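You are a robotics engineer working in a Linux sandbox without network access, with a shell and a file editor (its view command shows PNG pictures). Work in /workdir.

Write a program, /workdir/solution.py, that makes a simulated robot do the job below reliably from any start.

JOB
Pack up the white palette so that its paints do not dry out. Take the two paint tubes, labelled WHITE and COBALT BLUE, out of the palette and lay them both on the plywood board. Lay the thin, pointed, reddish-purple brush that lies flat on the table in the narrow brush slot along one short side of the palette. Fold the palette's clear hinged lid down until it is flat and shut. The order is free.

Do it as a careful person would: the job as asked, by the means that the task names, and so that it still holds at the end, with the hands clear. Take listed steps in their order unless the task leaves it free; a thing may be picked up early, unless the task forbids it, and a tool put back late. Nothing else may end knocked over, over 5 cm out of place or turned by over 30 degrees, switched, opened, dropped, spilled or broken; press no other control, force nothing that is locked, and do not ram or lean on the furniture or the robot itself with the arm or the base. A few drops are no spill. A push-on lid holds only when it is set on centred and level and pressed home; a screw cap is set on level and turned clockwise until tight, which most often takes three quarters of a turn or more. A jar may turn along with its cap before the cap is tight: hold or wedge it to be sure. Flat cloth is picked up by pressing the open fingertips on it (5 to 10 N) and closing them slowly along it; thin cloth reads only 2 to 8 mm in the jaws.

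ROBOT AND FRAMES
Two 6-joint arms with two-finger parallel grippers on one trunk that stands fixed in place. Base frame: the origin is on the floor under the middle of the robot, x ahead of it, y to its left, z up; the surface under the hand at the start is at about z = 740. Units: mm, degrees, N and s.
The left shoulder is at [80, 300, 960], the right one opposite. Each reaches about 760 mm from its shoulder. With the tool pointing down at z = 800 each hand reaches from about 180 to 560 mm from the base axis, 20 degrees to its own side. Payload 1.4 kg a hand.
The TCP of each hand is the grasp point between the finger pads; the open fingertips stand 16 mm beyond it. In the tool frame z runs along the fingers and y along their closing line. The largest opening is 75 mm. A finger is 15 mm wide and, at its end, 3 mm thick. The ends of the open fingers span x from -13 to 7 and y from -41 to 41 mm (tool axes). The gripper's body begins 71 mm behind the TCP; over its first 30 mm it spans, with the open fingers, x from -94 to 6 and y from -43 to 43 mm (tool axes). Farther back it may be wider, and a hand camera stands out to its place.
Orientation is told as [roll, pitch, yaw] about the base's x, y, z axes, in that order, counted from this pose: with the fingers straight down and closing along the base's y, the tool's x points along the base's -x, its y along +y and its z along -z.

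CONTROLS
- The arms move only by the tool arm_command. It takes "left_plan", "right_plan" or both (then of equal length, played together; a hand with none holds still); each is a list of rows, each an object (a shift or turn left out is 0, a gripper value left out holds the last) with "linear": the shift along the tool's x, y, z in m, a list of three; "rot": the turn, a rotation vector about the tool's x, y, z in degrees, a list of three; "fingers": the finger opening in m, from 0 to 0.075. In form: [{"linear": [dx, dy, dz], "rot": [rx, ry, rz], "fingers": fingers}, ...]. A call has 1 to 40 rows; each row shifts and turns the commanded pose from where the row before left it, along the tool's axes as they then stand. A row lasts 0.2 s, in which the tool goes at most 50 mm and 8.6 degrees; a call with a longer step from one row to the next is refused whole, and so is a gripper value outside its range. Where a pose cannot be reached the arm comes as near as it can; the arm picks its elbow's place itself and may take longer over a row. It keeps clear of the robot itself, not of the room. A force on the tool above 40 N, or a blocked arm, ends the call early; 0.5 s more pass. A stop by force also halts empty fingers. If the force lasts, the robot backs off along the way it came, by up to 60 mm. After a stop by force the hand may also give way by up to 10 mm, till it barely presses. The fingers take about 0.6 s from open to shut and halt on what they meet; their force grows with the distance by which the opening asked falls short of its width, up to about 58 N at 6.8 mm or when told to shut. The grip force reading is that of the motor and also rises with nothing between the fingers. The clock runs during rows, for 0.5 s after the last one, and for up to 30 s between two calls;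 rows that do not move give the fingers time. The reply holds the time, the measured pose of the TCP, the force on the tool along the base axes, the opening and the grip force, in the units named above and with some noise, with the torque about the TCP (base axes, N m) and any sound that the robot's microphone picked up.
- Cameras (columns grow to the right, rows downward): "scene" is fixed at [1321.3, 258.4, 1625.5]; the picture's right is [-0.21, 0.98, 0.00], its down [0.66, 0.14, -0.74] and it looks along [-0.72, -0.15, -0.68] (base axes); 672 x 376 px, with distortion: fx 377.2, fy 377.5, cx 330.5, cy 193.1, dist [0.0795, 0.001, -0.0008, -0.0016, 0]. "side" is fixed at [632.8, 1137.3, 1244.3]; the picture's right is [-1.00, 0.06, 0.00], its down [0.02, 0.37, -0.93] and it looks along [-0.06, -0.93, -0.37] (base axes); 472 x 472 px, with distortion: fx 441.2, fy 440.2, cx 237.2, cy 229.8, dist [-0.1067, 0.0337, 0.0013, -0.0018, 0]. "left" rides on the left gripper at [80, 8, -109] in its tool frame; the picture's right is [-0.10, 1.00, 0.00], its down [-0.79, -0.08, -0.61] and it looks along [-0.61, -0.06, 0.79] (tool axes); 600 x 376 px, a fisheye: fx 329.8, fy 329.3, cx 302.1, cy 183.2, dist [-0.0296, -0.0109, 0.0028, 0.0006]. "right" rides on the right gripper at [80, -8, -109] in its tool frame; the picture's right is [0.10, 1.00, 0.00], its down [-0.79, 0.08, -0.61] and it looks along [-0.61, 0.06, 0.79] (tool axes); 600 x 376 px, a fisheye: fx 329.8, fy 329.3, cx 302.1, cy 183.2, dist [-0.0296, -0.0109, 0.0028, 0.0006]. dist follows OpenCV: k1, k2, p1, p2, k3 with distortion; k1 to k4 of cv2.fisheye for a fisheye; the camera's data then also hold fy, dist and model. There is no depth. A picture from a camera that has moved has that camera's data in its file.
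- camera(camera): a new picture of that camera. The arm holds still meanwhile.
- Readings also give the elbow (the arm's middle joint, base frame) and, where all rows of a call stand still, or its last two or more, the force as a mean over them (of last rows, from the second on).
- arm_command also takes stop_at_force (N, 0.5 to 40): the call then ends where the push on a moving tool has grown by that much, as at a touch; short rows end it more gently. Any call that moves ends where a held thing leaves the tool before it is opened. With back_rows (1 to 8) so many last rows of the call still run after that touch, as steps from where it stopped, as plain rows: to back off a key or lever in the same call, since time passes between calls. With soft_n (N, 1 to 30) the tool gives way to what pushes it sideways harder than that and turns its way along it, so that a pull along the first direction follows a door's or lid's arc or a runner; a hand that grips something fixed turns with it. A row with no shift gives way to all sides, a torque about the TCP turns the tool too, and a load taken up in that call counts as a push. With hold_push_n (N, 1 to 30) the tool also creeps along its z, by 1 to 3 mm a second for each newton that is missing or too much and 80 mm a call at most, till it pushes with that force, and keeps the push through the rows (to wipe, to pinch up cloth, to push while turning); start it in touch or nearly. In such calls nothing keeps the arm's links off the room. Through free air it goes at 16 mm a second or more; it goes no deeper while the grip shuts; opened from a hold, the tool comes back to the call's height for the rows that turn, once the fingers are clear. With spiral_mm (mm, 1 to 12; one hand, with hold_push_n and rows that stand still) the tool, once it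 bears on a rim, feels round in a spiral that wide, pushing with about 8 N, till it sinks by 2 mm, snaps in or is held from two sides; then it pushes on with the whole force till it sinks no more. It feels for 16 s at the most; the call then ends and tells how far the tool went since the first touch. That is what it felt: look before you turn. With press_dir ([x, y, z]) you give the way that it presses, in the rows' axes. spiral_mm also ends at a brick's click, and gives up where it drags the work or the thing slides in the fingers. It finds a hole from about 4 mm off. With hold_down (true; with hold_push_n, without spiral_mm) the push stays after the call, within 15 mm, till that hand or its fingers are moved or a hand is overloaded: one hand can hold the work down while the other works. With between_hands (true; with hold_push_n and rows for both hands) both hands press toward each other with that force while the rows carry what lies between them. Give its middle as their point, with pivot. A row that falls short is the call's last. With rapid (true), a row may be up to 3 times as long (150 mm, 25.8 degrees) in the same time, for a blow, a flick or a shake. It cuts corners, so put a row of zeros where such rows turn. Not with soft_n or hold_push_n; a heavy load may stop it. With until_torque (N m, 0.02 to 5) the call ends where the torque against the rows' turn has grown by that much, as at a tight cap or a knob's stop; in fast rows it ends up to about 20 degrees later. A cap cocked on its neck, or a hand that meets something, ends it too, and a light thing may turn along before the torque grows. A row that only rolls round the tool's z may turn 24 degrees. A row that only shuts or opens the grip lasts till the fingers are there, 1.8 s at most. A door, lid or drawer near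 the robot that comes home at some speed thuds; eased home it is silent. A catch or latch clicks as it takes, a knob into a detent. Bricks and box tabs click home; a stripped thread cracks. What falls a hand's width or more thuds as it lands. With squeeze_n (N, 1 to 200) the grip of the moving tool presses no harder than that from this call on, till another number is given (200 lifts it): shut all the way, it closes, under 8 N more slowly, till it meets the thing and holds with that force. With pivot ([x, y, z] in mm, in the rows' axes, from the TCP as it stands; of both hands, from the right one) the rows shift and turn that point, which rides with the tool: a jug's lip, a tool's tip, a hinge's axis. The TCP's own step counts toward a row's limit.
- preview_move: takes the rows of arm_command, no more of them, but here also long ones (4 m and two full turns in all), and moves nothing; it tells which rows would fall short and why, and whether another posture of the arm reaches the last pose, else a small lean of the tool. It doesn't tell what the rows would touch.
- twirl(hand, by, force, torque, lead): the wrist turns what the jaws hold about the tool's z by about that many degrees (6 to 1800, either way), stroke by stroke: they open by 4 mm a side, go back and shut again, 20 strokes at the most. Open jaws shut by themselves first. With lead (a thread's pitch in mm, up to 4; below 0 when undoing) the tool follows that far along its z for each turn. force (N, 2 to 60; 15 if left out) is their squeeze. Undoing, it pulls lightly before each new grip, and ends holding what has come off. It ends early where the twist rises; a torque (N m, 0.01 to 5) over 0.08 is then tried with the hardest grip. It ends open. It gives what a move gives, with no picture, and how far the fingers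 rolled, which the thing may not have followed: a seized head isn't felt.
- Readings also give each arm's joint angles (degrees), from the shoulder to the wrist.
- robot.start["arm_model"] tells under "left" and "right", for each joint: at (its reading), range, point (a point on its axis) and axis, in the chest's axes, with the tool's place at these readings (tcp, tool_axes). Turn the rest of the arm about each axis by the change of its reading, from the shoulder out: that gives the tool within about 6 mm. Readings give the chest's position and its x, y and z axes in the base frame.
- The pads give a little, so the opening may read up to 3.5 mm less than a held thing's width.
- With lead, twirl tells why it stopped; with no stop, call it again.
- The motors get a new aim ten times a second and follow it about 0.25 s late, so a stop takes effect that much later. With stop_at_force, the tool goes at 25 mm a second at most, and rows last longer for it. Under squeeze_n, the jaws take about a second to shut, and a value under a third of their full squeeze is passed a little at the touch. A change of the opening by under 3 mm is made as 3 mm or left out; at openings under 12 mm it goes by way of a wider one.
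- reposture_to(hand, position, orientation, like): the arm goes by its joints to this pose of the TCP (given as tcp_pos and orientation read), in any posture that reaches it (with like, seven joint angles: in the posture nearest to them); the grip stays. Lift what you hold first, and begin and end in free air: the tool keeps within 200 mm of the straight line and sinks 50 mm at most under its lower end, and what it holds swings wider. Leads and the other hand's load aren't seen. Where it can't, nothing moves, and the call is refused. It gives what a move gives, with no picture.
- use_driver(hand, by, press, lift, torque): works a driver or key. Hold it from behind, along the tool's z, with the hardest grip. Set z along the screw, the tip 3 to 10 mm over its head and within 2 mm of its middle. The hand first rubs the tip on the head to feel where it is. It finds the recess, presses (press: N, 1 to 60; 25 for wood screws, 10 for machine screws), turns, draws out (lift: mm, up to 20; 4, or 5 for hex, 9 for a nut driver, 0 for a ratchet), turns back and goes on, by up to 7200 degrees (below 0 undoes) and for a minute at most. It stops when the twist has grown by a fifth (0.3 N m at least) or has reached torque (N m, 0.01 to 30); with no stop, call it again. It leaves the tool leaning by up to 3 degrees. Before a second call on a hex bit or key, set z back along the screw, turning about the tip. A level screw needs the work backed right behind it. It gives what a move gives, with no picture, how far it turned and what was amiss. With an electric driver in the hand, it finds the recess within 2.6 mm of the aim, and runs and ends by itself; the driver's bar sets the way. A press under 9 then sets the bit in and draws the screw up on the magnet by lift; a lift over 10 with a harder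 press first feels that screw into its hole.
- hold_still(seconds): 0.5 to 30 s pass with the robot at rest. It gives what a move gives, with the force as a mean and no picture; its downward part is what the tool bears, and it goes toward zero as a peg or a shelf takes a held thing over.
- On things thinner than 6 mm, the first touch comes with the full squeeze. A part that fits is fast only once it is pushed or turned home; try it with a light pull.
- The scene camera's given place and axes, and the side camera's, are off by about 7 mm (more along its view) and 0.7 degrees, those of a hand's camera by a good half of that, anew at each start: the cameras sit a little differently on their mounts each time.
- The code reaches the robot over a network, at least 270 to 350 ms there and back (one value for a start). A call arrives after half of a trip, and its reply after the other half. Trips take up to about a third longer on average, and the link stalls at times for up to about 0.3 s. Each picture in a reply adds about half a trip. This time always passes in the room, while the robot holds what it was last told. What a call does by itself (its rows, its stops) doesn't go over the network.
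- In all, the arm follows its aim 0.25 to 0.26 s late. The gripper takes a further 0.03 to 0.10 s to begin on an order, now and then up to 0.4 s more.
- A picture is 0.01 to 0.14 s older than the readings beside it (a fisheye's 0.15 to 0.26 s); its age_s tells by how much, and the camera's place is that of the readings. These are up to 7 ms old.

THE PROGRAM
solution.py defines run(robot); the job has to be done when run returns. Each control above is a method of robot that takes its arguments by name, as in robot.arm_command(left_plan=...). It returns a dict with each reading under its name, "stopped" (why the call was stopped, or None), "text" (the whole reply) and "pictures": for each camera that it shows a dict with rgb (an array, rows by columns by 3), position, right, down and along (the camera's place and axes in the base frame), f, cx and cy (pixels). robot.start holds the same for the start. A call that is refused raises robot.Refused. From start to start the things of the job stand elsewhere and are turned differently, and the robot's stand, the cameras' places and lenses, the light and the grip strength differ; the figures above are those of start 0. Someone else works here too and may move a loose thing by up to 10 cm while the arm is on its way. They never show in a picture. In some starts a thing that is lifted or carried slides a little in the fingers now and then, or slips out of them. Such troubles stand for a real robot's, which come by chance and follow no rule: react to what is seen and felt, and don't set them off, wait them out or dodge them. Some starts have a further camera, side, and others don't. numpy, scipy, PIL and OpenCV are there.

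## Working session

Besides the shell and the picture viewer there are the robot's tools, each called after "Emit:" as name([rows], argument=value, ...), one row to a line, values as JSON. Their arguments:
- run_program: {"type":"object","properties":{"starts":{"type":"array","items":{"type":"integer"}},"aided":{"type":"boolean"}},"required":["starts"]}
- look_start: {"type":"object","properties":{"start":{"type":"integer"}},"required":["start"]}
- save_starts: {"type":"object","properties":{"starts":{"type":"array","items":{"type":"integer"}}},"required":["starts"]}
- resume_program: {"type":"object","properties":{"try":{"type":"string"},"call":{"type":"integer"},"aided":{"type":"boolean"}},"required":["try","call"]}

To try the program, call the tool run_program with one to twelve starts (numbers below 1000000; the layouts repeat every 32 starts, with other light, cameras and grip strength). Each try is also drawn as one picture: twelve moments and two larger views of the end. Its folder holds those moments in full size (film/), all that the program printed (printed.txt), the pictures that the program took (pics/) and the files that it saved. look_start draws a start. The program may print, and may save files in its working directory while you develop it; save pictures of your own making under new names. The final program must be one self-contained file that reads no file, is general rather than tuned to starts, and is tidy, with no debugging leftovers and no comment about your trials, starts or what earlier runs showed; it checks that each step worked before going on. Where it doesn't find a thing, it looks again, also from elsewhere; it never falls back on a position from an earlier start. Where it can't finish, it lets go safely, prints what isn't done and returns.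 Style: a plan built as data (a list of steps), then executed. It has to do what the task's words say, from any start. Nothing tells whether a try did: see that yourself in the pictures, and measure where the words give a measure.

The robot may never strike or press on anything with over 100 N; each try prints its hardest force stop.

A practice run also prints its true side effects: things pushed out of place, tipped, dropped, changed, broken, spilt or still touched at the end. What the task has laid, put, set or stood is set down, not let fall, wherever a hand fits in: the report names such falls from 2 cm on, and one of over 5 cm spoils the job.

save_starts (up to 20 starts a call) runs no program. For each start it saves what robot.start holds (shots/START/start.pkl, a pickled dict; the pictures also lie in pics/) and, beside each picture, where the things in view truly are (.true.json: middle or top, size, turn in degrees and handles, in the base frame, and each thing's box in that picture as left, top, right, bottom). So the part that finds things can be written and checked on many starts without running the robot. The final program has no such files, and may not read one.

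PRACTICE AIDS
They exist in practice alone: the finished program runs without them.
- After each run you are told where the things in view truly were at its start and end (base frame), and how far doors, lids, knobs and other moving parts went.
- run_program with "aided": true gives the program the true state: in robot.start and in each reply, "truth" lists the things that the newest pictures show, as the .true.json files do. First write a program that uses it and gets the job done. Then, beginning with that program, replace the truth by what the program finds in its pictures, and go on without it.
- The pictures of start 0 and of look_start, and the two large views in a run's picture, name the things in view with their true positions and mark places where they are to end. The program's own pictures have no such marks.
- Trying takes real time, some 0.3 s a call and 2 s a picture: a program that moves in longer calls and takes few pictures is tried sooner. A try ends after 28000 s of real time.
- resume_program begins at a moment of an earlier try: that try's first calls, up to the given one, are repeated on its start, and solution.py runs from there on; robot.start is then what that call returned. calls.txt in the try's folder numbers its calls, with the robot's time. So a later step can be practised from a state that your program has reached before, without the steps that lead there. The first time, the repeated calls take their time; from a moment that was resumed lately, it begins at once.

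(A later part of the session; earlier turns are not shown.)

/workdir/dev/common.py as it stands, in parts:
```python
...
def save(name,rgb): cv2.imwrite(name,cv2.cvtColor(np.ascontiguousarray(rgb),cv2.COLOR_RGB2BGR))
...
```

Emit:
run_program(starts=[1012,1013,1014,1015,1016,1017,1018,1019,1020,1021])

```text
start 1012: the program ran to its end; ended at 267 s after 117 calls; force stops 0; side effects: none; picture: runs/015_start1012/film.png
truly, at the start (base frame, mm): round brush middle [530.0, 138.0, 744.0], turned 166.0 degrees; palette brush slot top [313.0, -81.0, 745.0], turned 90.0 degrees; paint tube middle [438.0, -94.0, 753.0], turned -110.0 degrees; plywood drawing board middle [480.0, 330.0, 743.0], turned -90.0 degrees; paint tube middle [441.0, -49.0, 754.0], turned -107.0 degrees; palette lid middle [449.0, -262.0, 853.0], turned to 109.0 degrees (shut 0.0, open 109.0); tube cap middle [386.0, -75.0, 761.0], turned -110.0 degrees; palette middle [449.0, -81.0, 756.0], turned 90.0 degrees; tube cap middle [388.0, -33.0, 762.0], turned -107.0 degrees; upper paint drawer middle [785.0, -90.0, 835.0], slid to 0.0 (shut 0.0, open 155.0); lower paint drawer middle [785.0, -90.0, 769.0], slid to 0.0 (shut 0.0, open 155.0); test board middle [805.0, -87.0, 890.0], turned -175.0 degrees
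truly, at the end (base frame, mm): round brush middle [314.0, -80.0, 749.0], turned 90.0 degrees; palette brush slot top [313.0, -81.0, 745.0], turned 90.0 degrees; paint tube middle [433.0, 314.0, 754.0], turned -88.0 degrees; plywood drawing board middle [480.0, 330.0, 743.0], turned -90.0 degrees; paint tube middle [449.0, 389.0, 754.0], turned -78.0 degrees; palette lid middle [449.0, -78.0, 784.0], turned to -0.0 degrees (shut 0.0, open 109.0); palette middle [449.0, -81.0, 756.0], turned 90.0 degrees; tube cap middle [379.0, 312.0, 762.0], turned -88.0 degrees; tube cap middle [395.0, 377.0, 762.0], turned -78.0 degrees; upper paint drawer middle [785.0, -90.0, 835.0], slid to 0.0 (shut 0.0, open 155.0); test board middle [805.0, -87.0, 890.0], turned -175.0 degrees; lower paint drawer middle [785.0, -90.0, 769.0], slid to 0.0 (shut 0.0, open 155.0)
truly, parts that move: palette lid turns from 0 (shut) to 109 (open) degrees: 109 at the start, -0 to 109 on the way, -0 at the end; upper paint drawer slides from 0 (shut) to 155 (open) mm: 0 at the start, 0 to 0 on the way, 0 at the end; lower paint drawer slides from 0 (shut) to 155 (open) mm: 0 at the start, 0 to 0 on the way, 0 at the end
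Done.

start 1013: the program ran to its end; ended at 254 s after 110 calls; force stops 0; side effects: none; picture: runs/015_start1013/film.png
truly, at the start (base frame, mm): round brush middle [399.0, 108.0, 744.0], turned 175.0 degrees; palette brush slot top [363.0, -81.0, 745.0], turned 90.0 degrees; paint tube middle [488.0, -94.0, 753.0], turned -110.0 degrees; plywood drawing board middle [528.0, 456.0, 743.0], turned -82.0 degrees; paint tube middle [491.0, -49.0, 754.0], turned -107.0 degrees; palette lid middle [499.0, -262.0, 853.0], turned to 109.0 degrees (shut 0.0, open 109.0); tube cap middle [436.0, -75.0, 761.0], turned -110.0 degrees; palette middle [499.0, -81.0, 756.0], turned 90.0 degrees; tube cap middle [438.0, -33.0, 762.0], turned -107.0 degrees
truly, at the end (base frame, mm): round brush middle [363.0, -81.0, 749.0], turned 90.0 degrees; palette brush slot top [363.0, -81.0, 745.0], turned 90.0 degrees; paint tube middle [503.0, 438.0, 754.0], turned -72.0 degrees; plywood drawing board middle [528.0, 456.0, 743.0], turned -82.0 degrees; paint tube middle [506.0, 518.0, 754.0], turned -64.0 degrees; palette lid middle [499.0, -78.0, 784.0], turned to -0.0 degrees (shut 0.0, open 109.0); palette middle [499.0, -81.0, 756.0], turned 90.0 degrees; tube cap middle [451.0, 421.0, 762.0], turned -72.0 degrees; tube cap middle [457.0, 494.0, 762.0], turned -64.0 degrees; upper paint drawer middle [835.0, -90.0, 835.0], slid to 0.0 (shut 0.0, open 155.0); test board middle [855.0, -87.0, 890.0], turned -175.0 degrees; lower paint drawer middle [835.0, -90.0, 769.0], slid to 0.0 (shut 0.0, open 155.0)
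truly, parts that move: palette lid turns from 0 (shut) to 109 (open) degrees: 109 at the start, -0 to 109 on the way, -0 at the end; upper paint drawer slides from 0 (shut) to 155 (open) mm: 0 at the start, 0 to 0 on the way, 0 at the end; lower paint drawer slides from 0 (shut) to 155 (open) mm: 0 at the start, 0 to 0 on the way, 0 at the end
Done.

start 1014: the program ran to its end; ended at 317 s after 135 calls; force stops 0; side effects: none; picture: runs/015_start1014/film.png
truly, at the start (base frame, mm): round brush middle [506.0, 79.0, 744.0], turned 138.0 degrees; palette brush slot top [315.0, -82.0, 747.0], turned 90.0 degrees; paint tube middle [435.0, -106.0, 755.0], turned -100.0 degrees; plywood drawing board middle [495.0, 464.0, 743.0], turned 175.0 degrees; paint tube middle [442.0, -54.0, 756.0], turned -114.0 degrees; palette lid middle [450.0, -264.0, 851.0], turned to 109.0 degrees (shut 0.0, open 109.0); tube cap middle [381.0, -97.0, 762.0], turned -100.0 degrees; palette middle [450.0, -83.0, 758.0], turned 90.0 degrees; tube cap middle [392.0, -32.0, 764.0], turned -114.0 degrees; upper paint drawer middle [785.0, -90.0, 835.0], slid to 0.0 (shut 0.0, open 155.0); lower paint drawer middle [785.0, -90.0, 769.0], slid to 0.0 (shut 0.0, open 155.0); test board middle [805.0, -87.0, 890.0], turned -175.0 degrees
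truly, at the end (base frame, mm): round brush middle [312.0, -80.0, 749.0], turned 91.0 degrees; palette brush slot top [312.0, -83.0, 745.0], turned 91.0 degrees; paint tube middle [483.0, 451.0, 754.0], turned -69.0 degrees; plywood drawing board middle [495.0, 464.0, 743.0], turned 175.0 degrees; paint tube middle [472.0, 525.0, 754.0], turned -61.0 degrees; palette lid middle [448.0, -78.0, 784.0], turned to -0.0 degrees (shut 0.0, open 109.0); palette middle [448.0, -81.0, 756.0], turned 91.0 degrees; tube cap middle [432.0, 431.0, 762.0], turned -69.0 degrees; tube cap middle [424.0, 499.0, 762.0], turned -61.0 degrees; upper paint drawer middle [785.0, -90.0, 835.0], slid to 0.0 (shut 0.0, open 155.0); test board middle [805.0, -87.0, 890.0], turned -175.0 degrees; lower paint drawer middle [785.0, -90.0, 769.0], slid to 0.0 (shut 0.0, open 155.0)
truly, parts that move: palette lid turns from 0 (shut) to 109 (open) degrees: 109 at the start, -0 to 109 on the way, -0 at the end; upper paint drawer slides from 0 (shut) to 155 (open) mm: 0 at the start, 0 to 0 on the way, 0 at the end; lower paint drawer slides from 0 (shut) to 155 (open) mm: 0 at the start, 0 to 0 on the way, 0 at the end
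Done.

start 1015: the program ran to its end; ended at 268 s after 115 calls; force stops 0; side effects: none; picture: runs/015_start1015/film.png
truly, at the start (base frame, mm): round brush middle [392.0, 86.0, 744.0], turned 154.0 degrees; palette brush slot top [313.0, -81.0, 745.0], turned 90.0 degrees; paint tube middle [438.0, -94.0, 753.0], turned -110.0 degrees; plywood drawing board middle [479.0, 458.0, 743.0], turned 179.0 degrees; paint tube middle [441.0, -49.0, 754.0], turned -107.0 degrees; palette lid middle [449.0, -262.0, 853.0], turned to 109.0 degrees (shut 0.0, open 109.0); tube cap middle [386.0, -75.0, 761.0], turned -110.0 degrees; palette middle [449.0, -81.0, 756.0], turned 90.0 degrees; tube cap middle [388.0, -33.0, 762.0], turned -107.0 degrees; upper paint drawer middle [785.0, -90.0, 835.0], slid to 0.0 (shut 0.0, open 155.0); lower paint drawer middle [785.0, -90.0, 769.0], slid to 0.0 (shut 0.0, open 155.0); test board middle [805.0, -87.0, 890.0], turned -175.0 degrees
truly, at the end (base frame, mm): round brush middle [314.0, -80.0, 749.0], turned 90.0 degrees; palette brush slot top [313.0, -81.0, 745.0], turned 90.0 degrees; paint tube middle [464.0, 444.0, 754.0], turned -71.0 degrees; plywood drawing board middle [479.0, 458.0, 743.0], turned 179.0 degrees; paint tube middle [452.0, 522.0, 754.0], turned -60.0 degrees; palette lid middle [449.0, -78.0, 784.0], turned to -0.0 degrees (shut 0.0, open 109.0); palette middle [449.0, -81.0, 756.0], turned 90.0 degrees; tube cap middle [412.0, 425.0, 762.0], turned -71.0 degrees; tube cap middle [404.0, 495.0, 762.0], turned -60.0 degrees; upper paint drawer middle [785.0, -90.0, 835.0], slid to 0.0 (shut 0.0, open 155.0); test board middle [805.0, -87.0, 890.0], turned -175.0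 degrees; lower paint drawer middle [785.0, -90.0, 769.0], slid to 0.0 (shut 0.0, open 155.0)
truly, parts that move: palette lid turns from 0 (shut) to 109 (open) degrees: 109 at the start, -0 to 109 on the way, -0 at the end; upper paint drawer slides from 0 (shut) to 155 (open) mm: 0 at the start, 0 to 0 on the way, 0 at the end; lower paint drawer slides from 0 (shut) to 155 (open) mm: 0 at the start, 0 to 0 on the way, 0 at the end
Done.

start 1016: the program ran to its end; ended at 271 s after 117 calls; force stops 0; side effects: none; picture: runs/015_start1016/film.png
truly, at the start (base frame, mm): round brush middle [569.0, 5.0, 744.0], turned -173.0 degrees; palette brush slot top [363.0, -131.0, 745.0], turned 90.0 degrees; paint tube middle [488.0, -144.0, 753.0], turned -110.0 degrees; plywood drawing board middle [452.0, 331.0, 743.0], turned 171.0 degrees; paint tube middle [491.0, -99.0, 754.0], turned -107.0 degrees; palette lid middle [499.0, -312.0, 853.0], turned to 109.0 degrees (shut 0.0, open 109.0); tube cap middle [436.0, -125.0, 761.0], turned -110.0 degrees; tube cap middle [438.0, -83.0, 762.0], turned -107.0 degrees; palette middle [499.0, -131.0, 756.0], turned 90.0 degrees
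truly, at the end (base frame, mm): round brush middle [365.0, -132.0, 749.0], turned 90.0 degrees; palette brush slot top [364.0, -131.0, 745.0], turned 90.0 degrees; paint tube middle [452.0, 317.0, 754.0], turned -86.0 degrees; plywood drawing board middle [452.0, 331.0, 743.0], turned 171.0 degrees; paint tube middle [418.0, 397.0, 754.0], turned -74.0 degrees; palette lid middle [499.0, -128.0, 784.0], turned to -0.0 degrees (shut 0.0, open 109.0); palette middle [499.0, -131.0, 756.0], turned 90.0 degrees; tube cap middle [397.0, 313.0, 762.0], turned -86.0 degrees; tube cap middle [366.0, 382.0, 762.0], turned -74.0 degrees; upper paint drawer middle [835.0, -140.0, 835.0], slid to 0.0 (shut 0.0, open 155.0); test board middle [855.0, -137.0, 890.0], turned -175.0 degrees; lower paint drawer middle [835.0, -140.0, 769.0], slid to 0.0 (shut 0.0, open 155.0)
truly, parts that move: palette lid turns from 0 (shut) to 109 (open) degrees: 109 at the start, -0 to 109 on the way, -0 at the end; upper paint drawer slides from 0 (shut) to 155 (open) mm: 0 at the start, 0 to 0 on the way, 0 at the end; lower paint drawer slides from 0 (shut) to 155 (open) mm: 0 at the start, 0 to 0 on the way, 0 at the end
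Done.

start 1017: the program ran to its end; ended at 255 s after 112 calls; force stops 0; side effects: none; picture: runs/015_start1017/film.png
truly, at the start (base frame, mm): round brush middle [491.0, 116.0, 744.0], turned 22.0 degrees; palette brush slot top [363.0, -31.0, 745.0], turned 90.0 degrees; paint tube middle [488.0, -44.0, 753.0], turned -110.0 degrees; plywood drawing board middle [508.0, 427.0, 743.0], turned 175.0 degrees; paint tube middle [491.0, 1.0, 754.0], turned -107.0 degrees; palette lid middle [499.0, -212.0, 853.0], turned to 109.0 degrees (shut 0.0, open 109.0); tube cap middle [438.0, 17.0, 762.0], turned -107.0 degrees; tube cap middle [436.0, -25.0, 761.0], turned -110.0 degrees; palette middle [499.0, -31.0, 756.0], turned 90.0 degrees
truly, at the end (base frame, mm): round brush middle [364.0, -31.0, 749.0], turned -88.0 degrees; palette brush slot top [363.0, -31.0, 745.0], turned 90.0 degrees; paint tube middle [494.0, 415.0, 754.0], turned -75.0 degrees; plywood drawing board middle [508.0, 427.0, 743.0], turned 175.0 degrees; paint tube middle [479.0, 488.0, 754.0], turned -65.0 degrees; palette lid middle [498.0, -28.0, 784.0], turned to -0.0 degrees (shut 0.0, open 109.0); palette middle [498.0, -31.0, 756.0], turned 90.0 degrees; tube cap middle [441.0, 401.0, 762.0], turned -75.0 degrees; tube cap middle [430.0, 465.0, 762.0], turned -65.0 degrees; upper paint drawer middle [835.0, -40.0, 835.0], slid to 0.0 (shut 0.0, open 155.0); test board middle [855.0, -37.0, 890.0], turned -175.0 degrees; lower paint drawer middle [835.0, -40.0, 769.0], slid to 0.0 (shut 0.0, open 155.0)
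truly, parts that move: palette lid turns from 0 (shut) to 109 (open) degrees: 109 at the start, -0 to 109 on the way, -0 at the end; upper paint drawer slides from 0 (shut) to 155 (open) mm: 0 at the start, 0 to 0 on the way, 0 at the end; lower paint drawer slides from 0 (shut) to 155 (open) mm: 0 at the start, 0 to 0 on the way, 0 at the end
Done.

start 1018: the program ran to its end; ended at 319 s after 137 calls; force stops 0; side effects: none; picture: runs/015_start1018/film.png
truly, at the start (base frame, mm): round brush middle [394.0, 86.0, 744.0], turned 134.0 degrees; palette brush slot top [364.0, -81.0, 747.0], turned 90.0 degrees; paint tube middle [485.0, -99.0, 755.0], turned -107.0 degrees; plywood drawing board middle [530.0, 330.0, 743.0], turned -90.0 degrees; paint tube middle [483.0, -50.0, 756.0], turned -115.0 degrees; palette lid middle [499.0, -264.0, 851.0], turned to 109.0 degrees (shut 0.0, open 109.0); tube cap middle [433.0, -83.0, 762.0], turned -107.0 degrees; palette middle [500.0, -82.0, 758.0], turned 90.0 degrees; tube cap middle [433.0, -27.0, 765.0], turned -115.0 degrees
truly, at the end (base frame, mm): round brush middle [360.0, -82.0, 749.0], turned 90.0 degrees; palette brush slot top [363.0, -82.0, 745.0], turned 90.0 degrees; paint tube middle [500.0, 316.0, 754.0], turned -87.0 degrees; plywood drawing board middle [530.0, 330.0, 743.0], turned -90.0 degrees; paint tube middle [503.0, 391.0, 754.0], turned -80.0 degrees; palette lid middle [499.0, -79.0, 784.0], turned to -0.0 degrees (shut 0.0, open 109.0); palette middle [499.0, -82.0, 756.0], turned 90.0 degrees; tube cap middle [445.0, 314.0, 762.0], turned -87.0 degrees; tube cap middle [449.0, 382.0, 762.0], turned -80.0 degrees; upper paint drawer middle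 [835.0, -90.0, 835.0], slid to 0.0 (shut 0.0, open 155.0); test board middle [855.0, -87.0, 890.0], turned -175.0 degrees; lower paint drawer middle [835.0, -90.0, 769.0], slid to 0.0 (shut 0.0, open 155.0)
truly, parts that move: palette lid turns from 0 (shut) to 109 (open) degrees: 109 at the start, -0 to 109 on the way, -0 at the end; upper paint drawer slides from 0 (shut) to 155 (open) mm: 0 at the start, 0 to 0 on the way, 0 at the end; lower paint drawer slides from 0 (shut) to 155 (open) mm: 0 at the start, 0 to 0 on the way, 0 at the end
Done.

start 1019: the program ran to its end; ended at 255 s after 107 calls; force stops 0; side effects: none; picture: runs/015_start1019/film.png
truly, at the start (base frame, mm): round brush middle [476.0, 101.0, 744.0], turned 171.0 degrees; palette brush slot top [413.0, -81.0, 745.0], turned 90.0 degrees; paint tube middle [538.0, -94.0, 753.0], turned -110.0 degrees; plywood drawing board middle [529.0, 423.0, 743.0], turned -97.0 degrees; paint tube middle [541.0, -49.0, 754.0], turned -107.0 degrees; palette lid middle [549.0, -262.0, 853.0], turned to 109.0 degrees (shut 0.0, open 109.0); tube cap middle [488.0, -33.0, 762.0], turned -107.0 degrees; tube cap middle [486.0, -75.0, 761.0], turned -110.0 degrees; palette middle [549.0, -81.0, 756.0], turned 90.0 degrees
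truly, at the end (base frame, mm): round brush middle [414.0, -82.0, 749.0], turned 90.0 degrees; palette brush slot top [413.0, -81.0, 745.0], turned 90.0 degrees; paint tube middle [512.0, 411.0, 754.0], turned -76.0 degrees; plywood drawing board middle [529.0, 423.0, 743.0], turned -97.0 degrees; paint tube middle [505.0, 487.0, 754.0], turned -66.0 degrees; palette lid middle [549.0, -78.0, 784.0], turned to -0.0 degrees (shut 0.0, open 109.0); palette middle [549.0, -81.0, 756.0], turned 90.0 degrees; tube cap middle [459.0, 397.0, 762.0], turned -76.0 degrees; tube cap middle [455.0, 465.0, 762.0], turned -66.0 degrees; upper paint drawer middle [885.0, -90.0, 835.0], slid to 0.0 (shut 0.0, open 155.0); test board middle [905.0, -87.0, 890.0], turned -175.0 degrees; lower paint drawer middle [885.0, -90.0, 769.0], slid to 0.0 (shut 0.0, open 155.0)
truly, parts that move: palette lid turns from 0 (shut) to 109 (open) degrees: 109 at the start, -0 to 109 on the way, -0 at the end; upper paint drawer slides from 0 (shut) to 155 (open) mm: 0 at the start, 0 to 0 on the way, 0 at the end; lower paint drawer slides from 0 (shut) to 155 (open) mm: 0 at the start, 0 to 0 on the way, 0 at the end
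Done.

start 1020: the program ran to its end; ended at 329 s after 147 calls; force stops 0; side effects: none; picture: runs/015_start1020/film.png
truly, at the start (base frame, mm): round brush middle [375.0, 72.0, 744.0], turned 142.0 degrees; palette brush slot top [364.0, -81.0, 747.0], turned 89.0 degrees; paint tube middle [474.0, -105.0, 755.0], turned -103.0 degrees; plywood drawing board middle [487.0, 425.0, 743.0], turned -9.0 degrees; paint tube middle [481.0, -52.0, 757.0], turned -118.0 degrees; palette lid middle [498.0, -265.0, 851.0], turned to 109.0 degrees (shut 0.0, open 109.0); tube cap middle [420.0, -93.0, 762.0], turned -103.0 degrees; palette middle [499.0, -83.0, 758.0], turned 89.0 degrees; tube cap middle [433.0, -26.0, 765.0], turned -118.0 degrees
truly, at the end (base frame, mm): round brush middle [360.0, -85.0, 749.0], turned 90.0 degrees; palette brush slot top [361.0, -85.0, 745.0], turned 90.0 degrees; paint tube middle [458.0, 416.0, 754.0], turned -70.0 degrees; plywood drawing board middle [487.0, 425.0, 743.0], turned -9.0 degrees; paint tube middle [451.0, 491.0, 754.0], turned -66.0 degrees; palette lid middle [497.0, -81.0, 784.0], turned to -0.0 degrees (shut 0.0, open 109.0); palette middle [497.0, -84.0, 756.0], turned 90.0 degrees; tube cap middle [406.0, 397.0, 762.0], turned -70.0 degrees; tube cap middle [401.0, 468.0, 762.0], turned -66.0 degrees; upper paint drawer middle [835.0, -90.0, 835.0], slid to 0.0 (shut 0.0, open 155.0); test board middle [855.0, -87.0, 890.0], turned -175.0 degrees; lower paint drawer middle [835.0, -90.0, 769.0], slid to 0.0 (shut 0.0, open 155.0)
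truly, parts that move: palette lid turns from 0 (shut) to 109 (open) degrees: 109 at the start, -0 to 109 on the way, -0 at the end; upper paint drawer slides from 0 (shut) to 155 (open) mm: 0 at the start, 0 to 0 on the way, 0 at the end; lower paint drawer slides from 0 (shut) to 155 (open) mm: 0 at the start, 0 to 0 on the way, 0 at the end
brush in its slot: the thing is not in the fingers
Done.

start 1021: the program ran to its end; ended at 267 s after 114 calls; force stops 0; side effects: none; picture: runs/015_start1021/film.png
truly, at the start (base frame, mm): round brush middle [433.0, 43.0, 744.0], turned -172.0 degrees; palette brush slot top [413.0, -81.0, 745.0], turned 90.0 degrees; paint tube middle [538.0, -94.0, 753.0], turned -110.0 degrees; plywood drawing board middle [623.0, 361.0, 743.0], turned 178.0 degrees; paint tube middle [541.0, -49.0, 754.0], turned -107.0 degrees; palette lid middle [549.0, -262.0, 853.0], turned to 109.0 degrees (shut 0.0, open 109.0); tube cap middle [488.0, -33.0, 762.0], turned -107.0 degrees; tube cap middle [486.0, -75.0, 761.0], turned -110.0 degrees; palette middle [549.0, -81.0, 756.0], turned 90.0 degrees
truly, at the end (base frame, mm): round brush middle [409.0, -81.0, 749.0], turned 90.0 degrees; palette brush slot top [413.0, -81.0, 745.0], turned 90.0 degrees; paint tube middle [595.0, 347.0, 754.0], turned -85.0 degrees; plywood drawing board middle [623.0, 361.0, 743.0], turned 178.0 degrees; paint tube middle [593.0, 421.0, 754.0], turned -79.0 degrees; palette lid middle [548.0, -78.0, 784.0], turned to -0.0 degrees (shut 0.0, open 109.0); palette middle [548.0, -81.0, 756.0], turned 90.0 degrees; tube cap middle [540.0, 341.0, 762.0], turned -85.0 degrees; tube cap middle [540.0, 410.0, 762.0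], turned -79.0 degrees; upper paint drawer middle [885.0, -90.0, 835.0], slid to 0.0 (shut 0.0, open 155.0); test board middle [905.0, -87.0, 890.0], turned -175.0 degrees; lower paint drawer middle [885.0, -90.0, 769.0], slid to 0.0 (shut 0.0, open 155.0)
truly, parts that move: palette lid turns from 0 (shut) to 109 (open) degrees: 109 at the start, -0 to 109 on the way, -0 at the end; upper paint drawer slides from 0 (shut) to 155 (open) mm: 0 at the start, 0 to 0 on the way, 0 at the end; lower paint drawer slides from 0 (shut) to 155 (open) mm: 0 at the start, 0 to 0 on the way, 0 at the end
Done.
```

Emit:
run_program(starts=[1022,1023,1024,1025,1026,1027,1028,1029,1030,1031])

```text
start 1022: the program ran to its end; ended at 255 s after 107 calls; force stops 0; side effects: none; picture: runs/016_start1022/film.png
truly, at the start (base frame, mm): round brush middle [466.0, 78.0, 744.0], turned 172.0 degrees; palette brush slot top [413.0, -81.0, 745.0], turned 90.0 degrees; paint tube middle [538.0, -94.0, 753.0], turned -110.0 degrees; plywood drawing board middle [584.0, 435.0, 743.0], turned -19.0 degrees; paint tube middle [541.0, -49.0, 754.0], turned -107.0 degrees; palette lid middle [549.0, -262.0, 853.0], turned to 109.0 degrees (shut 0.0, open 109.0); tube cap middle [488.0, -33.0, 762.0], turned -107.0 degrees; tube cap middle [486.0, -75.0, 761.0], turned -110.0 degrees; palette middle [549.0, -81.0, 756.0], turned 90.0 degrees
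truly, at the end (base frame, mm): round brush middle [413.0, -81.0, 749.0], turned 90.0 degrees; palette brush slot top [413.0, -81.0, 745.0], turned 90.0 degrees; paint tube middle [554.0, 412.0, 754.0], turned -75.0 degrees; plywood drawing board middle [584.0, 435.0, 743.0], turned -19.0 degrees; paint tube middle [555.0, 491.0, 754.0], turned -70.0 degrees; palette lid middle [549.0, -78.0, 784.0], turned to -0.0 degrees (shut 0.0, open 109.0); palette middle [549.0, -81.0, 756.0], turned 90.0 degrees; tube cap middle [501.0, 398.0, 762.0], turned -75.0 degrees; tube cap middle [504.0, 471.0, 762.0], turned -70.0 degrees; upper paint drawer middle [885.0, -90.0, 835.0], slid to 0.0 (shut 0.0, open 155.0); test board middle [905.0, -87.0, 890.0], turned -175.0 degrees; lower paint drawer middle [885.0, -90.0, 769.0], slid to 0.0 (shut 0.0, open 155.0)
truly, parts that move: palette lid turns from 0 (shut) to 109 (open) degrees: 109 at the start, -0 to 109 on the way, -0 at the end; upper paint drawer slides from 0 (shut) to 155 (open) mm: 0 at the start, 0 to 0 on the way, 0 at the end; lower paint drawer slides from 0 (shut) to 155 (open) mm: 0 at the start, 0 to 0 on the way, 0 at the end
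Done.

start 1023: the program ran to its end; ended at 321 s after 137 calls; force stops 0; side effects: none; picture: runs/016_start1023/film.png
truly, at the start (base frame, mm): round brush middle [495.0, 124.0, 744.0], turned 164.0 degrees; palette brush slot top [363.0, -31.0, 745.0], turned 90.0 degrees; paint tube middle [488.0, -44.0, 753.0], turned -110.0 degrees; plywood drawing board middle [522.0, 432.0, 743.0], turned -173.0 degrees; paint tube middle [491.0, 1.0, 754.0], turned -107.0 degrees; palette lid middle [499.0, -212.0, 853.0], turned to 109.0 degrees (shut 0.0, open 109.0); tube cap middle [438.0, 17.0, 762.0], turned -107.0 degrees; tube cap middle [436.0, -25.0, 761.0], turned -110.0 degrees; palette middle [499.0, -31.0, 756.0], turned 90.0 degrees
truly, at the end (base frame, mm): round brush middle [362.0, -27.0, 749.0], turned 90.0 degrees; palette brush slot top [363.0, -31.0, 745.0], turned 90.0 degrees; paint tube middle [509.0, 414.0, 754.0], turned -75.0 degrees; plywood drawing board middle [522.0, 432.0, 743.0], turned -173.0 degrees; paint tube middle [499.0, 487.0, 754.0], turned -67.0 degrees; palette lid middle [499.0, -28.0, 784.0], turned to -0.0 degrees (shut 0.0, open 109.0); palette middle [499.0, -31.0, 756.0], turned 90.0 degrees; tube cap middle [456.0, 400.0, 762.0], turned -75.0 degrees; tube cap middle [449.0, 465.0, 762.0], turned -67.0 degrees; upper paint drawer middle [835.0, -40.0, 835.0], slid to 0.0 (shut 0.0, open 155.0); test board middle [855.0, -37.0, 890.0], turned -175.0 degrees; lower paint drawer middle [835.0, -40.0, 769.0], slid to 0.0 (shut 0.0, open 155.0)
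truly, parts that move: palette lid turns from 0 (shut) to 109 (open) degrees: 109 at the start, -0 to 109 on the way, -0 at the end; upper paint drawer slides from 0 (shut) to 155 (open) mm: 0 at the start, 0 to 0 on the way, 0 at the end; lower paint drawer slides from 0 (shut) to 155 (open) mm: 0 at the start, 0 to 0 on the way, 0 at the end
Done.

start 1024: the program ran to its end; ended at 254 s after 112 calls; force stops 0; side effects: none; picture: runs/016_start1024/film.png
truly, at the start (base frame, mm): round brush middle [481.0, 74.0, 744.0], turned 3.0 degrees; palette brush slot top [415.0, -130.0, 745.0], turned 90.0 degrees; paint tube middle [522.0, -151.0, 753.0], turned -106.0 degrees; plywood drawing board middle [607.0, 344.0, 743.0], turned -164.0 degrees; paint tube middle [528.0, -106.0, 756.0], turned -102.0 degrees; palette lid middle [550.0, -311.0, 853.0], turned to 109.0 degrees (shut 0.0, open 109.0); tube cap middle [469.0, -136.0, 761.0], turned -106.0 degrees; tube cap middle [475.0, -94.0, 766.0], turned -102.0 degrees; palette middle [550.0, -130.0, 756.0], turned 90.0 degrees
truly, at the end (base frame, mm): round brush middle [414.0, -128.0, 749.0], turned -89.0 degrees; palette brush slot top [416.0, -132.0, 745.0], turned 90.0 degrees; paint tube middle [577.0, 399.0, 754.0], turned -77.0 degrees; plywood drawing board middle [607.0, 344.0, 743.0], turned -164.0 degrees; paint tube middle [566.0, 317.0, 754.0], turned -91.0 degrees; palette lid middle [551.0, -129.0, 784.0], turned to -0.0 degrees (shut 0.0, open 109.0); palette middle [551.0, -132.0, 756.0], turned 90.0 degrees; tube cap middle [511.0, 318.0, 762.0], turned -91.0 degrees; tube cap middle [523.0, 387.0, 762.0], turned -77.0 degrees; upper paint drawer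 middle [885.0, -140.0, 835.0], slid to 0.0 (shut 0.0, open 155.0); test board middle [905.0, -137.0, 890.0], turned -175.0 degrees; lower paint drawer middle [885.0, -140.0, 769.0], slid to 0.0 (shut 0.0, open 155.0)
truly, parts that move: palette lid turns from 0 (shut) to 109 (open) degrees: 109 at the start, -0 to 109 on the way, -0 at the end; upper paint drawer slides from 0 (shut) to 155 (open) mm: 0 at the start, 0 to 0 on the way, 0 at the end; lower paint drawer slides from 0 (shut) to 155 (open) mm: 0 at the start, 0 to 0 on the way, 0 at the end
Done.

start 1025: the program ran to its end; ended at 263 s after 117 calls; force stops 0; side effects: none; picture: runs/016_start1025/film.png
truly, at the start (base frame, mm): round brush middle [406.0, 188.0, 744.0], turned 176.0 degrees; palette brush slot top [363.0, -31.0, 745.0], turned 90.0 degrees; paint tube middle [488.0, -44.0, 753.0], turned -110.0 degrees; plywood drawing board middle [495.0, 392.0, 743.0], turned 91.0 degrees; paint tube middle [491.0, 1.0, 754.0], turned -107.0 degrees; palette lid middle [499.0, -212.0, 853.0], turned to 109.0 degrees (shut 0.0, open 109.0); tube cap middle [438.0, 17.0, 762.0], turned -107.0 degrees; tube cap middle [436.0, -25.0, 761.0], turned -110.0 degrees; palette middle [499.0, -31.0, 756.0], turned 90.0 degrees
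truly, at the end (base frame, mm): round brush middle [361.0, -31.0, 749.0], turned 90.0 degrees; palette brush slot top [363.0, -31.0, 745.0], turned 90.0 degrees; paint tube middle [467.0, 379.0, 754.0], turned -80.0 degrees; plywood drawing board middle [495.0, 392.0, 743.0], turned 91.0 degrees; paint tube middle [466.0, 453.0, 754.0], turned -71.0 degrees; palette lid middle [499.0, -28.0, 784.0], turned to -0.0 degrees (shut 0.0, open 109.0); palette middle [499.0, -31.0, 756.0], turned 90.0 degrees; tube cap middle [413.0, 369.0, 762.0], turned -80.0 degrees; tube cap middle [414.0, 435.0, 762.0], turned -71.0 degrees; upper paint drawer middle [835.0, -40.0, 835.0], slid to 0.0 (shut 0.0, open 155.0); test board middle [855.0, -37.0, 890.0], turned -175.0 degrees; lower paint drawer middle [835.0, -40.0, 769.0], slid to 0.0 (shut 0.0, open 155.0)
truly, parts that move: palette lid turns from 0 (shut) to 109 (open) degrees: 109 at the start, -0 to 109 on the way, -0 at the end; upper paint drawer slides from 0 (shut) to 155 (open) mm: 0 at the start, 0 to 0 on the way, 0 at the end; lower paint drawer slides from 0 (shut) to 155 (open) mm: 0 at the start, 0 to 0 on the way, 0 at the end
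Done.

start 1026: the program ran to its end; ended at 268 s after 112 calls; force stops 0; side effects: none; picture: runs/016_start1026/film.png
truly, at the start (base frame, mm): round brush middle [457.0, 140.0, 744.0], turned -144.0 degrees; palette brush slot top [313.0, -31.0, 745.0], turned 90.0 degrees; paint tube middle [438.0, -44.0, 753.0], turned -110.0 degrees; plywood drawing board middle [435.0, 491.0, 743.0], turned -98.0 degrees; paint tube middle [441.0, 1.0, 754.0], turned -107.0 degrees; palette lid middle [449.0, -212.0, 853.0], turned to 109.0 degrees (shut 0.0, open 109.0); tube cap middle [388.0, 17.0, 762.0], turned -107.0 degrees; tube cap middle [386.0, -25.0, 761.0], turned -110.0 degrees; palette middle [449.0, -31.0, 756.0], turned 90.0 degrees
truly, at the end (base frame, mm): round brush middle [312.0, -31.0, 749.0], turned 90.0 degrees; palette brush slot top [313.0, -31.0, 745.0], turned 90.0 degrees; paint tube middle [420.0, 479.0, 754.0], turned -63.0 degrees; plywood drawing board middle [435.0, 491.0, 743.0], turned -99.0 degrees; paint tube middle [400.0, 558.0, 754.0], turned -51.0 degrees; palette lid middle [449.0, -28.0, 784.0], turned to -0.0 degrees (shut 0.0, open 109.0); palette middle [449.0, -31.0, 756.0], turned 90.0 degrees; tube cap middle [371.0, 455.0, 762.0], turned -63.0 degrees; tube cap middle [357.0, 524.0, 762.0], turned -51.0 degrees; upper paint drawer middle [785.0, -40.0, 835.0], slid to 0.0 (shut 0.0, open 155.0); test board middle [805.0, -37.0, 890.0], turned -175.0 degrees; lower paint drawer middle [785.0, -40.0, 769.0], slid to 0.0 (shut 0.0, open 155.0)
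truly, parts that move: palette lid turns from 0 (shut) to 109 (open) degrees: 109 at the start, -0 to 109 on the way, -0 at the end; upper paint drawer slides from 0 (shut) to 155 (open) mm: 0 at the start, 0 to 0 on the way, 0 at the end; lower paint drawer slides from 0 (shut) to 155 (open) mm: 0 at the start, 0 to 0 on the way, 0 at the end
Done.

start 1027: the program ran to its end; ended at 263 s after 111 calls; force stops 0; side effects: none; picture: runs/016_start1027/film.png
truly, at the start (base frame, mm): round brush middle [446.0, 116.0, 744.0], turned 27.0 degrees; palette brush slot top [313.0, -81.0, 745.0], turned 90.0 degrees; paint tube middle [438.0, -94.0, 753.0], turned -110.0 degrees; plywood drawing board middle [454.0, 427.0, 743.0], turned 50.0 degrees; paint tube middle [441.0, -49.0, 754.0], turned -107.0 degrees; palette lid middle [449.0, -262.0, 853.0], turned to 109.0 degrees (shut 0.0, open 109.0); tube cap middle [386.0, -75.0, 761.0], turned -110.0 degrees; palette middle [449.0, -81.0, 756.0], turned 90.0 degrees; tube cap middle [388.0, -33.0, 762.0], turned -107.0 degrees; upper paint drawer middle [785.0, -90.0, 835.0], slid to 0.0 (shut 0.0, open 155.0); lower paint drawer middle [785.0, -90.0, 769.0], slid to 0.0 (shut 0.0, open 155.0); test board middle [805.0, -87.0, 890.0], turned -175.0 degrees
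truly, at the end (base frame, mm): round brush middle [312.0, -79.0, 749.0], turned -90.0 degrees; palette brush slot top [313.0, -81.0, 745.0], turned 90.0 degrees; paint tube middle [437.0, 403.0, 754.0], turned -74.0 degrees; plywood drawing board middle [454.0, 427.0, 743.0], turned 50.0 degrees; paint tube middle [430.0, 488.0, 754.0], turned -64.0 degrees; palette lid middle [449.0, -78.0, 784.0], turned to -0.0 degrees (shut 0.0, open 109.0); palette middle [449.0, -81.0, 756.0], turned 90.0 degrees; tube cap middle [384.0, 388.0, 762.0], turned -74.0 degrees; tube cap middle [381.0, 464.0, 762.0], turned -64.0 degrees; upper paint drawer middle [785.0, -90.0, 835.0], slid to 0.0 (shut 0.0, open 155.0); test board middle [805.0, -87.0, 890.0], turned -175.0 degrees; lower paint drawer middle [785.0, -90.0, 769.0], slid to 0.0 (shut 0.0, open 155.0)
truly, parts that move: palette lid turns from 0 (shut) to 109 (open) degrees: 109 at the start, -0 to 109 on the way, -0 at the end; upper paint drawer slides from 0 (shut) to 155 (open) mm: 0 at the start, 0 to 0 on the way, 0 at the end; lower paint drawer slides from 0 (shut) to 155 (open) mm: 0 at the start, 0 to 0 on the way, 0 at the end
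Done.

start 1028: the program ran to its end; ended at 258 s after 106 calls; force stops 0; side effects: none; picture: runs/016_start1028/film.png
truly, at the start (base frame, mm): round brush middle [594.0, 93.0, 744.0], turned 161.0 degrees; palette brush slot top [413.0, -81.0, 745.0], turned 90.0 degrees; paint tube middle [538.0, -94.0, 753.0], turned -110.0 degrees; plywood drawing board middle [579.0, 376.0, 743.0], turned 74.0 degrees; paint tube middle [541.0, -49.0, 754.0], turned -107.0 degrees; palette lid middle [549.0, -262.0, 853.0], turned to 109.0 degrees (shut 0.0, open 109.0); tube cap middle [486.0, -75.0, 761.0], turned -110.0 degrees; tube cap middle [488.0, -33.0, 762.0], turned -107.0 degrees; palette middle [549.0, -81.0, 756.0], turned 90.0 degrees
truly, at the end (base frame, mm): round brush middle [411.0, -79.0, 749.0], turned 90.0 degrees; palette brush slot top [413.0, -81.0, 745.0], turned 90.0 degrees; paint tube middle [543.0, 356.0, 754.0], turned -82.0 degrees; plywood drawing board middle [579.0, 376.0, 743.0], turned 74.0 degrees; paint tube middle [548.0, 432.0, 754.0], turned -76.0 degrees; palette lid middle [548.0, -78.0, 784.0], turned to -0.0 degrees (shut 0.0, open 109.0); palette middle [548.0, -81.0, 756.0], turned 90.0 degrees; tube cap middle [488.0, 349.0, 762.0], turned -82.0 degrees; tube cap middle [495.0, 418.0, 762.0], turned -76.0 degrees; upper paint drawer middle [885.0, -90.0, 835.0], slid to 0.0 (shut 0.0, open 155.0); test board middle [905.0, -87.0, 890.0], turned -175.0 degrees; lower paint drawer middle [885.0, -90.0, 769.0], slid to 0.0 (shut 0.0, open 155.0)
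truly, parts that move: palette lid turns from 0 (shut) to 109 (open) degrees: 109 at the start, -0 to 109 on the way, -0 at the end; upper paint drawer slides from 0 (shut) to 155 (open) mm: 0 at the start, 0 to 0 on the way, 0 at the end; lower paint drawer slides from 0 (shut) to 155 (open) mm: 0 at the start, 0 to 0 on the way, 0 at the end
Done.

start 1029: the program ran to its end; ended at 262 s after 112 calls; force stops 0; side effects: none; picture: runs/016_start1029/film.png
truly, at the start (base frame, mm): round brush middle [422.0, 99.0, 744.0], turned -174.0 degrees; palette brush slot top [313.0, -131.0, 745.0], turned 90.0 degrees; paint tube middle [438.0, -144.0, 753.0], turned -110.0 degrees; plywood drawing board middle [419.0, 386.0, 743.0], turned 157.0 degrees; paint tube middle [441.0, -99.0, 754.0], turned -107.0 degrees; palette lid middle [449.0, -312.0, 853.0], turned to 109.0 degrees (shut 0.0, open 109.0); tube cap middle [386.0, -125.0, 761.0], turned -110.0 degrees; palette middle [449.0, -131.0, 756.0], turned 90.0 degrees; tube cap middle [388.0, -83.0, 762.0], turned -107.0 degrees; upper paint drawer middle [785.0, -140.0, 835.0], slid to 0.0 (shut 0.0, open 155.0); lower paint drawer middle [785.0, -140.0, 769.0], slid to 0.0 (shut 0.0, open 155.0); test board middle [805.0, -137.0, 890.0], turned -175.0 degrees; sponge middle [780.0, 470.0, 756.0]
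truly, at the end (base frame, mm): round brush middle [313.0, -129.0, 749.0], turned 90.0 degrees; palette brush slot top [313.0, -131.0, 745.0], turned 90.0 degrees; paint tube middle [437.0, 368.0, 754.0], turned -79.0 degrees; plywood drawing board middle [419.0, 386.0, 743.0], turned 157.0 degrees; paint tube middle [393.0, 442.0, 754.0], turned -68.0 degrees; palette lid middle [449.0, -128.0, 784.0], turned to -0.0 degrees (shut 0.0, open 109.0); palette middle [449.0, -131.0, 756.0], turned 90.0 degrees; tube cap middle [383.0, 358.0, 762.0], turned -79.0 degrees; tube cap middle [342.0, 421.0, 762.0], turned -68.0 degrees; upper paint drawer middle [785.0, -140.0, 835.0], slid to 0.0 (shut 0.0, open 155.0); test board middle [805.0, -137.0, 890.0], turned -175.0 degrees; lower paint drawer middle [785.0, -140.0, 769.0], slid to 0.0 (shut 0.0, open 155.0)
truly, parts that move: palette lid turns from 0 (shut) to 109 (open) degrees: 109 at the start, -0 to 109 on the way, -0 at the end; upper paint drawer slides from 0 (shut) to 155 (open) mm: 0 at the start, 0 to 0 on the way, 0 at the end; lower paint drawer slides from 0 (shut) to 155 (open) mm: 0 at the start, 0 to 0 on the way, 0 at the end
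Done.

start 1030: the program ran to its end; ended at 268 s after 116 calls; force stops 0; side effects: none; picture: runs/016_start1030/film.png
truly, at the start (base frame, mm): round brush middle [453.0, 86.0, 744.0], turned -178.0 degrees; palette brush slot top [364.0, -83.0, 745.0], turned 90.0 degrees; paint tube middle [488.0, -95.0, 753.0], turned -110.0 degrees; plywood drawing board middle [498.0, 435.0, 743.0], turned 129.0 degrees; paint tube middle [491.0, -50.0, 754.0], turned -107.0 degrees; palette lid middle [501.0, -262.0, 853.0], turned to 109.0 degrees (shut 0.0, open 109.0); tube cap middle [436.0, -76.0, 761.0], turned -110.0 degrees; palette middle [499.0, -82.0, 756.0], turned 90.0 degrees; tube cap middle [438.0, -34.0, 762.0], turned -107.0 degrees
truly, at the end (base frame, mm): round brush middle [369.0, -84.0, 749.0], turned 89.0 degrees; palette brush slot top [364.0, -83.0, 745.0], turned 90.0 degrees; paint tube middle [477.0, 417.0, 754.0], turned -75.0 degrees; plywood drawing board middle [498.0, 435.0, 743.0], turned 129.0 degrees; paint tube middle [472.0, 494.0, 754.0], turned -64.0 degrees; palette lid middle [499.0, -79.0, 784.0], turned to -0.0 degrees (shut 0.0, open 109.0); palette middle [499.0, -82.0, 756.0], turned 90.0 degrees; tube cap middle [424.0, 402.0, 762.0], turned -75.0 degrees; tube cap middle [423.0, 470.0, 762.0], turned -64.0 degrees; upper paint drawer middle [835.0, -90.0, 835.0], slid to 0.0 (shut 0.0, open 155.0); test board middle [855.0, -87.0, 890.0], turned -175.0 degrees; lower paint drawer middle [835.0, -90.0, 769.0], slid to 0.0 (shut 0.0, open 155.0)
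truly, parts that move: palette lid turns from 0 (shut) to 109 (open) degrees: 109 at the start, -0 to 109 on the way, -0 at the end; upper paint drawer slides from 0 (shut) to 155 (open) mm: 0 at the start, 0 to 0 on the way, 0 at the end; lower paint drawer slides from 0 (shut) to 155 (open) mm: 0 at the start, 0 to 0 on the way, 0 at the end
Done.

start 1031: the program ran to its end; ended at 274 s after 115 calls; force stops 0; side effects: none; picture: runs/016_start1031/film.png
truly, at the start (base frame, mm): round brush middle [624.0, 101.0, 744.0], turned 3.0 degrees; palette brush slot top [413.0, -81.0, 745.0], turned 90.0 degrees; paint tube middle [538.0, -94.0, 753.0], turned -110.0 degrees; plywood drawing board middle [594.0, 403.0, 743.0], turned 22.0 degrees; paint tube middle [541.0, -49.0, 754.0], turned -107.0 degrees; palette lid middle [549.0, -262.0, 853.0], turned to 109.0 degrees (shut 0.0, open 109.0); tube cap middle [486.0, -75.0, 761.0], turned -110.0 degrees; tube cap middle [488.0, -33.0, 762.0], turned -107.0 degrees; palette middle [549.0, -81.0, 756.0], turned 90.0 degrees
truly, at the end (base frame, mm): round brush middle [417.0, -77.0, 749.0], turned -84.0 degrees; palette brush slot top [413.0, -81.0, 745.0], turned 90.0 degrees; paint tube middle [570.0, 378.0, 754.0], turned -81.0 degrees; plywood drawing board middle [594.0, 403.0, 743.0], turned 22.0 degrees; paint tube middle [572.0, 460.0, 754.0], turned -73.0 degrees; palette lid middle [549.0, -78.0, 784.0], turned to -0.0 degrees (shut 0.0, open 109.0); palette middle [549.0, -81.0, 756.0], turned 90.0 degrees; tube cap middle [516.0, 369.0, 762.0], turned -81.0 degrees; tube cap middle [520.0, 444.0, 762.0], turned -73.0 degrees; upper paint drawer middle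 [885.0, -90.0, 835.0], slid to 0.0 (shut 0.0, open 155.0); test board middle [905.0, -87.0, 890.0], turned -175.0 degrees; lower paint drawer middle [885.0, -90.0, 769.0], slid to 0.0 (shut 0.0, open 155.0)
truly, parts that move: palette lid turns from 0 (shut) to 109 (open) degrees: 109 at the start, -0 to 109 on the way, -0 at the end; upper paint drawer slides from 0 (shut) to 155 (open) mm: 0 at the start, 0 to 0 on the way, 0 at the end; lower paint drawer slides from 0 (shut) to 155 (open) mm: 0 at the start, 0 to 0 on the way, 0 at the end
Done.
```

```bash
cd /workdir/runs; python - <<'E'
from PIL import Image, ImageDraw
import glob,os
def late(d,lo): return [f for f in sorted(glob.glob(d+'/pics/*_left.png')) if int(os.path.basename(f)[:3])>=lo]
fs=late('016_start1023',72)+late('015_start1020',72)[:6]+late('016_start1031',72)[-2:]
w,h=450,282; n=4
S=Image.new('RGB',(w*n,h*((len(fs)+n-1)//n)))
for i,f in enumerate(fs):
    im=Image.open(f).convert('RGB').resize((w,h)); ImageDraw.Draw(im).text((4,4),f[9:13]+' '+os.path.basename(f),fill=(255,255,0)); S.paste(im,((i%n)*w,(i//n)*h))
S.save('../dev/sc.png')
E
cmp ../solution.py 016_start1031/solution.py && cmp ../solution.py 014_start1000/solution.py && echo same file; grep -n '#' ../solution.py | cut -c1-150
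```

```text
same file
18:WORK_AREA = (180, 900, -420, 800)  # least and greatest x, then y
20:# The palette's frame lies on the table under its middle, with the slot at -x and the hinge at -y.
29:LID_OPEN, LID_TOP = 109.0, 31.0  # the open angle; the plate's height over the hinge when shut
32:# One finger in the tool frame, with y counted outward from its pad.
36:FINGERTIPS = np.array([6.0, 0.0, 16.0])  # the lowest point of leaning fingers
38:JOINTS = [0, 1, 3, 4, 5, 6]  # the readings that belong to moving joints
46:# ---------------------------------------------------------------- geometry
159:# ---------------------------------------------------------------- pictures
267:# ---------------------------------------------------------------- landmarks and calibration
282:        if wall_shows and normal[1] > -0.5:  # the hinge hides the foot on its side
428:            # Whatever the single errors are, together they leave the TCP within some millimetres.
586:# ---------------------------------------------------------------- tubes and brush
588:# A thing's frame lies in its middle, with x toward the tube's cap or the brush's bristles.
589:# Each row of the tube's shape is an x with the half width and the half thickness there.
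813:# ---------------------------------------------------------------- arms
830:    LAG = np.array([0.2, 0.7, 0.45, 0.3, 0.4, 0.27])  # how far friction holds each joint back
831:    STIFFNESS = np.array([1400, 1400, 1400, 250, 250, 250])  # N mm for each degree
967:# ---------------------------------------------------------------- the job
972:    holds: tuple  # places along it for the fingers, the best first
973:    rise: float  # of its axis over what it lies on
974:    dip: float  # how far the fingertips reach below its axis
977:    widths: tuple  # the least and the greatest opening that can mean a hold
978:    height: float  # of its underside over the table while it is carried over the palette
1041:        self.brush = None  # where it was last seen or laid
1042:        self.laid_tubes = {}  # by name, in the board's frame
1043:        self.unchecked_spot = None  # where a tube was to be laid, until that place has been looked at
1045:        self.lost = set()  # landmarks that did not show where they should have
1055:    # ---- looking
1134:    # ---- picking and placing
1221:    # ---- the brush
1320:    # ---- the tubes
1419:    # ---- the lid
```

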